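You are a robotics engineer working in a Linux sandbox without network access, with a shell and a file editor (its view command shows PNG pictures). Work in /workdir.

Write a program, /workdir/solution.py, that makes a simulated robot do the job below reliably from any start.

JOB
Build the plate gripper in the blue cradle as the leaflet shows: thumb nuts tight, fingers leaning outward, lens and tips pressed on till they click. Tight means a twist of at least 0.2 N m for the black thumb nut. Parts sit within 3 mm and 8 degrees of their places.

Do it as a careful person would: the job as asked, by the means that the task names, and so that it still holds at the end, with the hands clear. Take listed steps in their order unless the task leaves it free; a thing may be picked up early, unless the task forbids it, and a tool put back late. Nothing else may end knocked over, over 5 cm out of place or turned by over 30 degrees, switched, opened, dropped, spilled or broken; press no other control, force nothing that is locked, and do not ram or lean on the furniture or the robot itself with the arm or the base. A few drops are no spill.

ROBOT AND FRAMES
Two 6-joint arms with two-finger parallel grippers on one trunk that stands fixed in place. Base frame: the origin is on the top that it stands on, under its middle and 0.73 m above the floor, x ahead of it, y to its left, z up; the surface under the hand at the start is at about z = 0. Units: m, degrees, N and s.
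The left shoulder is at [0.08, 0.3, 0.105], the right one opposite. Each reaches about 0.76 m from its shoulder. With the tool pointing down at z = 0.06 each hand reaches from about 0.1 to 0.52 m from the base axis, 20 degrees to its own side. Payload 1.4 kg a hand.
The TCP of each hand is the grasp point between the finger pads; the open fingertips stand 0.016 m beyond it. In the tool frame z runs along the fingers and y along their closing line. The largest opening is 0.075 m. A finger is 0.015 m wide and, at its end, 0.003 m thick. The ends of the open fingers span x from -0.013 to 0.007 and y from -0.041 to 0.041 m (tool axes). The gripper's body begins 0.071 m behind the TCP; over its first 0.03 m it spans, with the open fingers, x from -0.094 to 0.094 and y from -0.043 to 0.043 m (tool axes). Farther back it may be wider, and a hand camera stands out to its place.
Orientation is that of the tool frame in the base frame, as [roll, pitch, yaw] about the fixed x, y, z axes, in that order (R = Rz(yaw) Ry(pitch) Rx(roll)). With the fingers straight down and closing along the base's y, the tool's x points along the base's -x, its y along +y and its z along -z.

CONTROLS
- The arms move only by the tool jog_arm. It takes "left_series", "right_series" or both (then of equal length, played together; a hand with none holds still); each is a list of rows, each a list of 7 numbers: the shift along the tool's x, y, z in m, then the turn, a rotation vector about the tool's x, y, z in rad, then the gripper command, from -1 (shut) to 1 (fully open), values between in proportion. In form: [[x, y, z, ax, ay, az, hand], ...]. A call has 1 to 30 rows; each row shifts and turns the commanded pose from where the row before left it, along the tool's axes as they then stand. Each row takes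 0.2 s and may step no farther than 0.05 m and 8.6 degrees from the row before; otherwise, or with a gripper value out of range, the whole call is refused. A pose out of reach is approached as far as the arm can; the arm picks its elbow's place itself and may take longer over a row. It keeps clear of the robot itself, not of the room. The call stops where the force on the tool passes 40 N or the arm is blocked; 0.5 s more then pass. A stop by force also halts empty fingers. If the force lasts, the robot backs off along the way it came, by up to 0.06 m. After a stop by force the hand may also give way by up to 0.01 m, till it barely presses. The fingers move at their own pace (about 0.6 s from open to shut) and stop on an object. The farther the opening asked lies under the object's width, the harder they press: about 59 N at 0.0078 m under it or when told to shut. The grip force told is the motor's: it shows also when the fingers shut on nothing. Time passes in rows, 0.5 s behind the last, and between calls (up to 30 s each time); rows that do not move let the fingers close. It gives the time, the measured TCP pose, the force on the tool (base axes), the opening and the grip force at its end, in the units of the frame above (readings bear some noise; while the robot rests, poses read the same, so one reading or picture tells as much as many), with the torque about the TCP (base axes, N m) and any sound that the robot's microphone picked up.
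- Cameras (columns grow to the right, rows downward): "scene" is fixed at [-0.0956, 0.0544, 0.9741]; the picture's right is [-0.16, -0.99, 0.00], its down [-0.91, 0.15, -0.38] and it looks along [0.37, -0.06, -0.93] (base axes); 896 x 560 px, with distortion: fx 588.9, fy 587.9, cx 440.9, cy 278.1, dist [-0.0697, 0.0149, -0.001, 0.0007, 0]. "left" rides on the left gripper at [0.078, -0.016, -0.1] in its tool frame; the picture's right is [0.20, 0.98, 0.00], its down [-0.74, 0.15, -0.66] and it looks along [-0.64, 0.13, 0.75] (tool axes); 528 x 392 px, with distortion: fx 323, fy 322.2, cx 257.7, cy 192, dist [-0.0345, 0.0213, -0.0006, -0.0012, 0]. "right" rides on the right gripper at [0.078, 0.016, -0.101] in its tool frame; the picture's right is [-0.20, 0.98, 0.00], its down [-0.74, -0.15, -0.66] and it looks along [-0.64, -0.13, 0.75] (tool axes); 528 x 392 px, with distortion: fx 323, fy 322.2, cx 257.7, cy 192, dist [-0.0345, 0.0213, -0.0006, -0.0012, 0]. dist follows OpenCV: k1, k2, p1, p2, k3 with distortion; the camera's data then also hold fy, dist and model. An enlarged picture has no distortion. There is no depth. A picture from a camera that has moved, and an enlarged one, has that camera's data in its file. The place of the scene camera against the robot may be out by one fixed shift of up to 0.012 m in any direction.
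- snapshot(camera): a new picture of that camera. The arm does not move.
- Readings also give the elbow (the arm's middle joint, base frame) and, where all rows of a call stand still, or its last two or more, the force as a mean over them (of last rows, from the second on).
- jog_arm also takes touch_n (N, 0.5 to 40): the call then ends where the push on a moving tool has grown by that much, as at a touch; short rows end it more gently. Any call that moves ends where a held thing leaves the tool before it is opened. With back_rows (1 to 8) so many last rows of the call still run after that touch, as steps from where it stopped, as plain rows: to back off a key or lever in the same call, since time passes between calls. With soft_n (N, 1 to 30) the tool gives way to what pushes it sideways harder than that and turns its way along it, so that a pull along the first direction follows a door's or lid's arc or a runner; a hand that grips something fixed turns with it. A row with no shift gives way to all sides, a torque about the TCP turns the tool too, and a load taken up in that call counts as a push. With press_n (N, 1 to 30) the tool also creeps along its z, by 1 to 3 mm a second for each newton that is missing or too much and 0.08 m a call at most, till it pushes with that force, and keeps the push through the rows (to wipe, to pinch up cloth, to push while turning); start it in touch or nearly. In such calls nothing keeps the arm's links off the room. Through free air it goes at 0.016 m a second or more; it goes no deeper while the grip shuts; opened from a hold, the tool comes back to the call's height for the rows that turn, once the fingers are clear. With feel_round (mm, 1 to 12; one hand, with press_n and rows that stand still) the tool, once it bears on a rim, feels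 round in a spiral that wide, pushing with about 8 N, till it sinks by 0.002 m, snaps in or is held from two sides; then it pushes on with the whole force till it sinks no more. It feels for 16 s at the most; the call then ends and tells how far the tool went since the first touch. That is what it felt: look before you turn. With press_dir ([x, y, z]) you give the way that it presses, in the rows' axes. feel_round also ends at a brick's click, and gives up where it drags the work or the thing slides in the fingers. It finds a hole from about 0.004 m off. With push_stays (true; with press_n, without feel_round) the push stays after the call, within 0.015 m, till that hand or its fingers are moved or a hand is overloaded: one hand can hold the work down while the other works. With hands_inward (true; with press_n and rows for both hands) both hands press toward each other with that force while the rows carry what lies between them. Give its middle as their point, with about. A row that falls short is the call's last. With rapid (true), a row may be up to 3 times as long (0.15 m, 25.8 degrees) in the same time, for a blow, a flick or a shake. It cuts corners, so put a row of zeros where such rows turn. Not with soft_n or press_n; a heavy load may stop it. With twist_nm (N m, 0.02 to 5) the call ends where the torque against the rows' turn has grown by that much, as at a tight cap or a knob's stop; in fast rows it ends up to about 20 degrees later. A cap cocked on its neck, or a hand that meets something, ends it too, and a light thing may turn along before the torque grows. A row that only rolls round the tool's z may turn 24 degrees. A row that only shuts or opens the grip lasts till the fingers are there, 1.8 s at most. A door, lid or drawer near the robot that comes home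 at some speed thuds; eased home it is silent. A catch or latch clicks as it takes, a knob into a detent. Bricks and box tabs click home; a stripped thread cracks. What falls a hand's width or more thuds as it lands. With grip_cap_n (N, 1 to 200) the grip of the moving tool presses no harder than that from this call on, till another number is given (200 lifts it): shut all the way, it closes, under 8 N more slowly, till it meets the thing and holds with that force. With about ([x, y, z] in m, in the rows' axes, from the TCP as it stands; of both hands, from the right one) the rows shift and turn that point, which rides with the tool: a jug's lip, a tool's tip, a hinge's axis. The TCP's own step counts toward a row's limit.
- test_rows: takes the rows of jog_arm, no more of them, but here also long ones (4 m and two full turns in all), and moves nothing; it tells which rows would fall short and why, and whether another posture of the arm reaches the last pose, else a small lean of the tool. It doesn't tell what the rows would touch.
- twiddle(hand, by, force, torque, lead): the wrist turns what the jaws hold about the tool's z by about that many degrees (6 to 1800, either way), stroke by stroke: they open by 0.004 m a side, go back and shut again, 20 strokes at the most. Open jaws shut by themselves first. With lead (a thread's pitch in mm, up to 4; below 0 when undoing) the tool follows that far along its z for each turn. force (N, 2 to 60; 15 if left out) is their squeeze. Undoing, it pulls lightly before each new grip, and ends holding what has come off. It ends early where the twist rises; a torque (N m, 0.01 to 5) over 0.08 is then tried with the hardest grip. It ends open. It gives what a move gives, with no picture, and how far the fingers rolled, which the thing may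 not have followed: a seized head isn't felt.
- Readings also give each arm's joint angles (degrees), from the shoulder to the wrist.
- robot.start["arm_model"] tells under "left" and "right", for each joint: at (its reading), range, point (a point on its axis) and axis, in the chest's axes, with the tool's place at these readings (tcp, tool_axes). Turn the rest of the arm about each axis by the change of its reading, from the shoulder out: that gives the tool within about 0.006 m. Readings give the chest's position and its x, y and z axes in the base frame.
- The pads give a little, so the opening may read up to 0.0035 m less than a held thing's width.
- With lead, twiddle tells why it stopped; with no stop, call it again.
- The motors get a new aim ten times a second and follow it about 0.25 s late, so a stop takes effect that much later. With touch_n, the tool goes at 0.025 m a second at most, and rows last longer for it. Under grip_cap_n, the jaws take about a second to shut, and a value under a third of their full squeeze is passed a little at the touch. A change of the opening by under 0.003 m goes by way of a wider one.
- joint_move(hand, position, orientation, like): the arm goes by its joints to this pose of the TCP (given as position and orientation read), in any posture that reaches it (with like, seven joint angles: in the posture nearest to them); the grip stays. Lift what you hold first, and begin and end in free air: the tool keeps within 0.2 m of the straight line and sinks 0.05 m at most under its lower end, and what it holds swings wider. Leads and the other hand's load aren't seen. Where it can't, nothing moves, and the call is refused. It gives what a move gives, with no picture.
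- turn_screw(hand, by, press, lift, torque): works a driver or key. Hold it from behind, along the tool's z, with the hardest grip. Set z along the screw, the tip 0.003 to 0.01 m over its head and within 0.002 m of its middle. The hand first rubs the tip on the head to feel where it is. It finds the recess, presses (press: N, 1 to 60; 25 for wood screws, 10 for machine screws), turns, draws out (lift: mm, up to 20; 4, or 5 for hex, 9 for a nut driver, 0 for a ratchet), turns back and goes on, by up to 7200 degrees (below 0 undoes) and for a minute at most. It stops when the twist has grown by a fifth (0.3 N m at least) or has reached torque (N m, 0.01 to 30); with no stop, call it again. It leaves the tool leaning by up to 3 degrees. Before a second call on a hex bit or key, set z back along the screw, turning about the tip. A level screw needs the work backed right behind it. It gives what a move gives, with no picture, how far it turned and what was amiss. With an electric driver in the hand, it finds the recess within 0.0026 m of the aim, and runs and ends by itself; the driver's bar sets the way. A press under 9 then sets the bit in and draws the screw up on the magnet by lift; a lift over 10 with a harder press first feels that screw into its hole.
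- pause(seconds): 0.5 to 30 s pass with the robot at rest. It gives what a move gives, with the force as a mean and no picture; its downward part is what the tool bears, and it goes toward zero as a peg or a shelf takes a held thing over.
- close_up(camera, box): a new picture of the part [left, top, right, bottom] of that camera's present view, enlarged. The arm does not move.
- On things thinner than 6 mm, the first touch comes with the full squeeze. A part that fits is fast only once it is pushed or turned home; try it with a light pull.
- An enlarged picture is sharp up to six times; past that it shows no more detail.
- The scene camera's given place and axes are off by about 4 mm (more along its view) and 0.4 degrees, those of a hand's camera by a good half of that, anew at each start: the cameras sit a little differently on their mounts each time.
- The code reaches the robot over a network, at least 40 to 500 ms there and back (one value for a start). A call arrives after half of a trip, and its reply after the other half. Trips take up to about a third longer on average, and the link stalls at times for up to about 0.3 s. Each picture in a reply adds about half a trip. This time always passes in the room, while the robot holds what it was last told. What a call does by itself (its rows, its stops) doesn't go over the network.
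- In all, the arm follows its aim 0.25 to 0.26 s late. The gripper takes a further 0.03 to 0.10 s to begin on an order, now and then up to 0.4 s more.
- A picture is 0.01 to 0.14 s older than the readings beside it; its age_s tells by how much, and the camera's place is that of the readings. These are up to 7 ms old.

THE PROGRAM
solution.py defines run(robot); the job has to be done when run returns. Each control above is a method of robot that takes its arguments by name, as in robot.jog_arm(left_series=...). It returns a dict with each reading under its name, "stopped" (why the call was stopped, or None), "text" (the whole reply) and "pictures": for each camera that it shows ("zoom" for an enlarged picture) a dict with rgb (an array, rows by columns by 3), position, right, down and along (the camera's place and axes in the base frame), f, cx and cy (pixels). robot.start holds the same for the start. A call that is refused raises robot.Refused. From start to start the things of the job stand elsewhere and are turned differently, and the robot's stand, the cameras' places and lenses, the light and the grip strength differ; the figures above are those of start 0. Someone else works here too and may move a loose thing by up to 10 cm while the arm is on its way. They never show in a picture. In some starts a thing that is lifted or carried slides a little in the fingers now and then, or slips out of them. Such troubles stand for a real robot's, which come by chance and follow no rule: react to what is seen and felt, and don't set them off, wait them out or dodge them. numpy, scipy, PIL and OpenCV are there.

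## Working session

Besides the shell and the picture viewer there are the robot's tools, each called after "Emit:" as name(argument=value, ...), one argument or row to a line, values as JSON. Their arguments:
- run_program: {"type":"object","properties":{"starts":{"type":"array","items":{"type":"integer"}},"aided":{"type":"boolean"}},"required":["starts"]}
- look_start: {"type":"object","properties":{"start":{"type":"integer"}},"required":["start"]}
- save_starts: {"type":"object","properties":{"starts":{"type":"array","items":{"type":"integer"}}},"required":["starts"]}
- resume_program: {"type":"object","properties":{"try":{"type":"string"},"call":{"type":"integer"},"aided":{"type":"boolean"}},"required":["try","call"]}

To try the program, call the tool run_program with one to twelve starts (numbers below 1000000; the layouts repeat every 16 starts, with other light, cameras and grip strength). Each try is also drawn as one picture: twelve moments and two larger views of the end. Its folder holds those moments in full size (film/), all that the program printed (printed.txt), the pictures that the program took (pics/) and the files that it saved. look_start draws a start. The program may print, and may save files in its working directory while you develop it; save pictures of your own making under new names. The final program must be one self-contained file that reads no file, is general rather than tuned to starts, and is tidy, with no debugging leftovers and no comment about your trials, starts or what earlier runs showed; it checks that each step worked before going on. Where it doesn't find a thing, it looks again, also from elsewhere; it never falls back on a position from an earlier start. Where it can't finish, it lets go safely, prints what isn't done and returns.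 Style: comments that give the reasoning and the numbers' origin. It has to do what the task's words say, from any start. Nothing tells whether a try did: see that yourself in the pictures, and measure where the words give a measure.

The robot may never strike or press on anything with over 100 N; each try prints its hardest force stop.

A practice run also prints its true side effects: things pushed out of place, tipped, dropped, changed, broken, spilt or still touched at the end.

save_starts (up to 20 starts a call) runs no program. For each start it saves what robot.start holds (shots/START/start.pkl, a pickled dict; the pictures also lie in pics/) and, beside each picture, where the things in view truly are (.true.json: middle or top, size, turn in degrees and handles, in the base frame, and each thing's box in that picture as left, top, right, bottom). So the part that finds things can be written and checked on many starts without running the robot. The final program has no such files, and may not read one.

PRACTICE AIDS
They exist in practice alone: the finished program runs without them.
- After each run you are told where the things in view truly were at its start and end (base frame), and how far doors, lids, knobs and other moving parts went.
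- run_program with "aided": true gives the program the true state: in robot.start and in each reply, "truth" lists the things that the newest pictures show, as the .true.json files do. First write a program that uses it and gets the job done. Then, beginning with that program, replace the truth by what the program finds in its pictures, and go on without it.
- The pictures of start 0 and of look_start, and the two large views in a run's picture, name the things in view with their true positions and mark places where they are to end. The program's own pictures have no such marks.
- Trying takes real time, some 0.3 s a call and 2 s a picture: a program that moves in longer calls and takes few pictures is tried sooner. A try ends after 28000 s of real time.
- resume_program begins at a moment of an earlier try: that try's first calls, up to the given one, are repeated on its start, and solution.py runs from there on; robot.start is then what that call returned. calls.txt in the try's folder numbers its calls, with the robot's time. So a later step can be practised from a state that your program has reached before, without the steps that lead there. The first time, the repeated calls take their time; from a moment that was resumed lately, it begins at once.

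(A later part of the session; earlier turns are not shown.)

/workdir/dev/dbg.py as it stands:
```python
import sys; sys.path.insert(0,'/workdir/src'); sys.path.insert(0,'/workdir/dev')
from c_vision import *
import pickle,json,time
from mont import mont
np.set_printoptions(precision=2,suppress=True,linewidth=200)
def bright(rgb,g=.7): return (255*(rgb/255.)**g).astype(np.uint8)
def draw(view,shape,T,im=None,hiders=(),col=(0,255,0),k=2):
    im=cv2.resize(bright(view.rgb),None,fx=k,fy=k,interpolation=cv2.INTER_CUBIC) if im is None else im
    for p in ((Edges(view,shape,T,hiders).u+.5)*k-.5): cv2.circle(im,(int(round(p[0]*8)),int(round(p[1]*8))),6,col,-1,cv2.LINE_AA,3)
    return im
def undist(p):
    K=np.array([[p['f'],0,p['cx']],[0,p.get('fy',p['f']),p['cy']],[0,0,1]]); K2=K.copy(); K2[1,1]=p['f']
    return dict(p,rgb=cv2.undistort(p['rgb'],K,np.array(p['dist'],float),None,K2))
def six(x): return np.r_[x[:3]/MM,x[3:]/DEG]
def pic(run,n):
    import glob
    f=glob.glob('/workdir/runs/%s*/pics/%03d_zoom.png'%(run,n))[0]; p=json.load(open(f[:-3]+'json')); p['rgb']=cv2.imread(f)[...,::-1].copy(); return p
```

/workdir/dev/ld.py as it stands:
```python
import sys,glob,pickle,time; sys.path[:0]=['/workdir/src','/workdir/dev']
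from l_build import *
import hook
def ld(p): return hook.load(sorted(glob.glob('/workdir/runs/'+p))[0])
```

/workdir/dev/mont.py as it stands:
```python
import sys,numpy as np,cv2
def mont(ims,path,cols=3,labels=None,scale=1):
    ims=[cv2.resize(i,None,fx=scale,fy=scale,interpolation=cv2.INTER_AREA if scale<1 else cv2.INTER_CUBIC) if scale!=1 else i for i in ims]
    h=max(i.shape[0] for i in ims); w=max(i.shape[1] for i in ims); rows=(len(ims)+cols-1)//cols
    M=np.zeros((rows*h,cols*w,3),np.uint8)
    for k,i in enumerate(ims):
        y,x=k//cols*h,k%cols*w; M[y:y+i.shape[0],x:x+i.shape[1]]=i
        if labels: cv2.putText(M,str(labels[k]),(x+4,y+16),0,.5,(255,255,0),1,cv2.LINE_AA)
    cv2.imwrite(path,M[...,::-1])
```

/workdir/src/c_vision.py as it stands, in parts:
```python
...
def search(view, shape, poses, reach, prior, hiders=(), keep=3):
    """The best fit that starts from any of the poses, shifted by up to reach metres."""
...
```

```bash
cd /workdir; cat runs/029_start5/log.txt | grep -n -A42 "plan slider" | grep -v trim | cut -c1-150 | head -70; cat dev/p0.py dev/sv.py
```

```text
145:203 435 plan slider right (1, 8, 270) True 0.18 28.00 21.00
146-209 455 locate slider [ 0.55  2.    0.59  0.3  -0.07 -0.18] 0.72
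147-211 461 at grasp [ 0.46 -0.24  0.37 -0.43 -0.05 -0.01] [ 0.4  0.4 -0.2]
148-212 462 gripped 12.90 14.00 55.30
149-213 462 in hand [-0.07 -0.56  0.16  0.31  0.23  0.34] 0.71
150-217 471 load [-0.07 -0.01  0.    0.04 -0.   -0.1 ] 0.70 0.71
151-217 471   assembly [ 0.48  1.54  1.   -0.26  0.11 -0.15] 0.57
152-217 471   below [-0.   -0.8   0.02  0.47  0.02  0.32] 0.66
153-217 471   off [-2.05 -1.61  2.47 -0.79  0.89 -0.37]
156-220 476 load [-0.02 -0.01  0.   -0.02  0.02 -0.01] 0.69 0.71
157-220 476   assembly [ 0.36  2.02  0.96 -0.21  0.16 -0.2 ] 0.59
158-220 476   below [-0.01  0.1   0.02  0.27  0.09  0.21] 0.65
159-220 476   off [-0.04 -0.98 -0.76 -0.6   1.1   0.66]
161-222 478 load [ 0.02  0.02 -0.03  0.02  0.01 -0.02] 0.70 0.71
162-222 478   assembly [ 0.37  2.05  0.85 -0.17  0.18 -0.22] 0.56
163-222 478   below [ 0.02 -0.89 -0.    0.4   0.02  0.29] 0.63
164-222 478   off [-0.14  0.63 -0.61 -0.51  1.13 -0.27]
165-223 480   dipped [-0.5   0.43  4.48 -0.73  1.49 -0.24] [-1.2 -1.6 -0.2] False
166-224 484   pressed [ 0.45  0.01  0.3  -0.06  0.04  0.31] [2.7 1.4 4. ] False
167-225 485   pushed [-0.08  0.75 -0.35 -0.02  0.03  0.42] [ 0.05 -0.16  1.76] False
168-229 490   inspect assembly [0.49 1.6  0.24 0.05 0.16 0.06] 0.59
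169-229 490   inspect [ 0.04  0.04 -0.05  0.1   0.14  0.45] 0.76 [ 0.02  0.04 -0.03  0.11  0.17  0.46] 0.76
170-229 490 INSPECTED True
171:229 490 plan slider right (0, 8, 180) True 0.13 30.00 23.00
172-231 498 gone finger [ 0.39 -0.24 -0.  ] 0.07 0.15
173-232 498 locate slider [ 1.75 -1.81 -0.09 -0.06  0.27 -0.42] 0.78
177-237 509 at grasp [-0.64  0.19  0.1  -0.2  -0.05  0.02] [-0.3  0.   0.5]
178-238 510 gripped 15.10 16.00 56.10
179-239 510 in hand [-0.22  0.54 -0.05 -0.23  0.35  0.79] 0.71
180-242 517 load [ 0.07  0.05 -0.28 -0.27  0.03 -0.16] 0.67 0.71
181-242 517   assembly [ 0.69 -0.93  0.06  0.19  0.29 -0.13] 0.70
182-242 517   below [ 0.02  0.01 -0.01  0.03  0.09 -0.04] 0.70
183-242 517   off [-2.36 -0.3   0.94 -1.06  1.48 -0.09]
191-250 528 load [-0.15 -0.04  0.11  0.07  0.18  0.14] 0.67 0.71
192-250 528   assembly [ 0.59 -0.97  0.23  0.19  0.28 -0.16] 0.70
193-250 528   below [ 0.1  -0.18  0.03 -0.07 -0.15 -0.1 ] 0.67
194-250 528   off [-0.    0.05 -0.07 -0.98  1.08  1.24]
195-251 530   dipped [-0.04  0.25  5.57 -1.03  1.35  1.26] [ 0.  -0.7 -0.8] False
196-252 536   pressed [-1.67  0.14 -5.75 -0.18  0.88 -0.49] [2.4 1.1 1.9] False
197-253 537   coned [-0.89  0.79 -0.25 -0.14  0.67 -0.39] [-2.  -1.   0.5] False
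198-257 541   inspect assembly [ 0.16 -0.47  0.3  -0.1  -0.1  -0.13] 0.57
199-257 541   inspect [-0.22  0.    0.14  0.24  0.47 -1.  ] 0.70 [-0.23 -0.04  0.23  0.27  0.53 -1.02] 0.71
200-257 541 INSPECTED True
201-257 541 plan cover right (0, 8, 150) True 0.04 36.00 29.00
202-260 550 locate cover [ 1.13 -0.96  0.8  -0.03 -0.27  0.25] 0.72
204-263 557 at grasp [-0.06 -0.67  0.28  0.04 -0.14  0.12] [-0.5 -0.2 -1.5]
205-264 558 gripped 20.80 22.00 55.90
206-265 558 in hand [ 0.64 -0.1  -0.6  -0.66  0.27 -0.06] 0.68
207-268 567   aside [-0.18  0.38  0.53  0.17 -0.1  -0.11] 0.59
208-270 570 load [-0.04  0.19 -4.68  0.46  0.22  3.02] 0.60 0.68
209-270 570   assembly [ 0.36 -0.76  0.7   0.17 -0.06 -0.18] 0.56
210-270 570   below [ 0.07  0.    0.01  0.05  0.67 -0.09] 0.68
211-270 570   off [-0.32  1.36  9.11  0.12  0.74  3.32]
from lay import *
from j_plan import *
def room(s,seed=0):
    rng=np.random.default_rng(seed*100+s)
    r=R(); r.start=pickle.load(open(f'/workdir/shots/{s}/start.pkl','rb')); job=Planner(r)
    for a in job.arms:
        a.errors[0]=rng.normal(size=6)*np.array([.5,.7,.5,0,.7,1])*DEG; a.errors[0,3]=rng.choice([-1,1])*rng.uniform(2,6)*DEG
        a.errors[4,:3]=forward(a.told_base,a.home)[:3,3]-forward(a.told_base,a.home+a.errors[0])[:3,3]
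        put(a,stance(a,35))
    job.cradle=cradles()[s]; lf=[t for t in truth(s) if t['name']=='leaflet'][0]
    job.leaflet=flat(*lf['centre'][:2],(lf['yaw']+90)*DEG)@pose(p=[-.0965,0,0])
    n=job.leaflet[:2,0]; job.outline=np.array([[*n,-n@job.leaflet[:2,3]-.2],[-1,0,-.3]])
    job.parts=[Part(KINDS[n],T) for n,T in tposes(s)]
    for i,n in enumerate(n for n in NEEDED if job.missing(n)>0): job.parts.append(Part(KINDS[n],flat(.2,.38-.76*i,1.)))
    return job
def put(a,q):
    T=forward(a.told_base,a.as_read(q)); a.command=a.as_read(q)
    a.read=a.as_read(q); a.reply=dict(a.reply); a.reply[a.hand+'_position']=T[:3,3]; a.reply[a.hand+'_orientation']=Rotation.from_matrix(T[:3,:3]).as_euler('xyz',degrees=True)
if __name__=='__main__':
  for s in map(int,sys.argv[2:]):
    job=room(s,int(sys.argv[1])); out=[]; t0=time.time()
    for kind in KINDS.values():
        belows=[None] if kind.below=='cradle' else [p for p in job.parts if p.kind.name==kind.below]
        for b in belows:
            for seat in kind.seats:
                S=(job.cradle if b is None else b.T)@seat
                part=min((p for p in job.parts if p.kind is kind and not p.seat),key=lambda p:np.linalg.norm(p.T[:3,3]-S[:3,3])); txt=kind.name[:3]
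                for k in range(3):
                    try: plan,direct=job.plan(part,S)
                    except Trouble: txt+=':FAIL'; break
                    txt+=':%s%d/%d(%.1f)'%(plan.arm.hand[0],plan.grasp.family[0],plan.grasp.family[1],plan.cost); part.T=plan.target
                    if direct: break
                part.T=S; part.seat=(b,0); out.append(txt)
    print(s,'%.0fs'%(time.time()-t0),' '.join(out))
from ld import *
from dbg import draw,bright
from mont import mont
from t0 import tposes
import time
def truthdiff(job,s):
    out=[]
    tp=tposes(s)
    for p in job.parts:
        if p.seat: continue
        c=[(np.linalg.norm(T[:2,3]-p.T[:2,3]),T) for n,T in tp if n==p.kind.name]
        d=min([x[0] for x in c]+[9]); out.append('%s %.2f %.0f'%(p.kind.name[:3],p.score,d/MM))
    return ' | '.join(out)+' missing '+str([n for n in NEEDED if job.missing(n)>0])
if __name__=='__main__':
    for r in sys.argv[1:]:
        job=ld(r+'/s*survey.pkl'); s=int(r.split('start')[1])%16
        print(r,truthdiff(job,s))
    ims=[]
    for v in job.views:
        im=bright(v.rgb).copy()
        for sh,T in job.solids(): im=draw(v,sh,T,im,k=1)
        ims.append(im)
    print(v.rgb.shape); mont(ims,'/workdir/pics/m0.png',4,None,.75)
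```

```bash
cd /workdir; for s in 1 2 4 5 6 7; do tail -1 runs/029_start$s/printed.txt; done; grep -E " load " runs/029_start[456]/log.txt | awk '{print}' | python3 -c "
import sys,re
for l in sys.stdin:
    v=[float(x) for x in re.search(r'\[(.*?)\]',l).group(1).split()]
    if max(map(abs,v[:3]))>1 or max(map(abs,v[3:]))>1.5: print(l.strip()[9:])
"; grep -E "stroke|twist|   nut" runs/029_start5/log.txt | head -40 | cut -c1-110; free -m
```

```text
MB 466 calls 459 sim 1114.7 real 1720 cpu 110
MB 492 calls 521 sim 1243.4 real 1881 cpu 141
MB 578 calls 158 sim 342.1 real 624 cpu 108
MB 507 calls 647 sim 1428.7 real 2353 cpu 184
MB 455 calls 736 sim 1540.5 real 2511 cpu 206
MB 360 calls 64 sim 159.2 real 179 cpu 34
start4/log.txt:145 316 load [ 0.01 -0.29 -4.56 -0.97  0.09  0.13] 0.68 0.67
start5/log.txt:77 201 load [-0.39 -1.17 -2.2  -2.36  0.6   0.11] 0.65 0.63
start5/log.txt:270 570 load [-0.04  0.19 -4.68  0.46  0.22  3.02] 0.60 0.68
start6/log.txt:255 504 load [-0.31 -0.42 -2.95  0.31  0.26 -2.75] 0.65 0.63
start6/log.txt:513 1120 load [ 0.96 -0.71 -1.21 -0.02 -0.31 -0.82] 0.70 0.73
start6/log.txt:563 1209 load [-0.14 -0.92 -3.68 -2.44  0.28  0.25] 0.69 0.59
305 636   stroke 111.08 [ 0.45 -1.34  3.63] 0.07 24.10
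308 643    nut [ 0.28 -0.7  -0.16] 0.52
311 653   stroke 279.52 [-0.05 -0.35  5.63] 0.05 24.50
314 661    nut [ 0.47 -1.01 -0.02] 0.49
318 672   stroke 448.84 [-0.01  0.84  4.9 ] 0.06 24.00
321 680    nut [ 0.01 -0.39  0.04] 0.48
327 694   stroke 611.37 [1.27 0.97 5.11] 0.04 23.80
330 701    nut [ 0.76 -0.53 -0.18] 0.47
332 709   stroke 779.86 [-1.03  0.32  4.01] 0.07 23.90
335 717    nut [ 0.73 -0.51 -0.12] 0.49
338 727   stroke 948.84 [0.42 0.79 3.9 ] 0.03 23.80
341 734    nut [ 0.55  0.13 -0.04] 0.49
345 746   stroke 1118.26 [-0.5   0.02  3.09] 0.05 24.10
348 754    nut [ 0.34 -0.47 -0.09] 0.49
350 762   stroke 1287.52 [-0.26  0.42  2.37] 0.08 24.10
353 769    nut [ 0.51 -0.53 -0.1 ] 0.50
356 779   stroke 1457.34 [0.27 0.25 2.37] 0.06 23.50
359 786    nut [-0.36  0.17 -0.13] 0.51
362 796   stroke 1626.72 [-0.13  0.51  1.74] 0.04 23.70
365 804    nut [ 0.25 -0.59  0.  ] 0.52
367 812   stroke 1796.51 [0.36 0.83 1.32] 0.05 24.10
370 820    nut [ 0.91 -1.18 -0.06] 0.49
373 829   stroke 1966.76 [0.01 1.16 0.79] 0.07 23.90
376 837    nut [ 0.39 -0.41 -0.09] 0.52
380 847    twist 0.14 76.50
381 848    twist 0.38 78.78
382 849    twist 0.44 82.40
383 850    twist 0.48 86.13
417 911   stroke 108.65 [-0.95 -1.02  4.08] 0.02 23.90
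420 919    nut [-0.72 -1.23  0.02] 0.54
423 928   stroke 274.65 [-1.15  0.74  5.35] 0.05 23.60
427 937    nut [-0.77 -1.2  -0.02] 0.55
430 947   stroke 441.86 [-0.19  0.27  5.32] 0.06 23.80
433 955    nut [-0.56 -1.69 -0.03] 0.50
437 966   stroke 603.07 [-0.4   0.75  4.93] 0.02 24.00
440 974    nut [-0.6  -2.35  0.06] 0.50
443 984   stroke 772.16 [-1.05  1.66  4.17] 0.04 24.20
446 991    nut [-0.64 -1.66 -0.14] 0.49
449 1001   stroke 939.76 [-0.57  0.08  3.57] 0.07 24.00
452 1009    nut [-0.51 -2.02 -0.14] 0.55
               total        used        free      shared  buff/cache   available
Mem:            3987         256        3825          13          57        3730
Swap:              0           0           0
```

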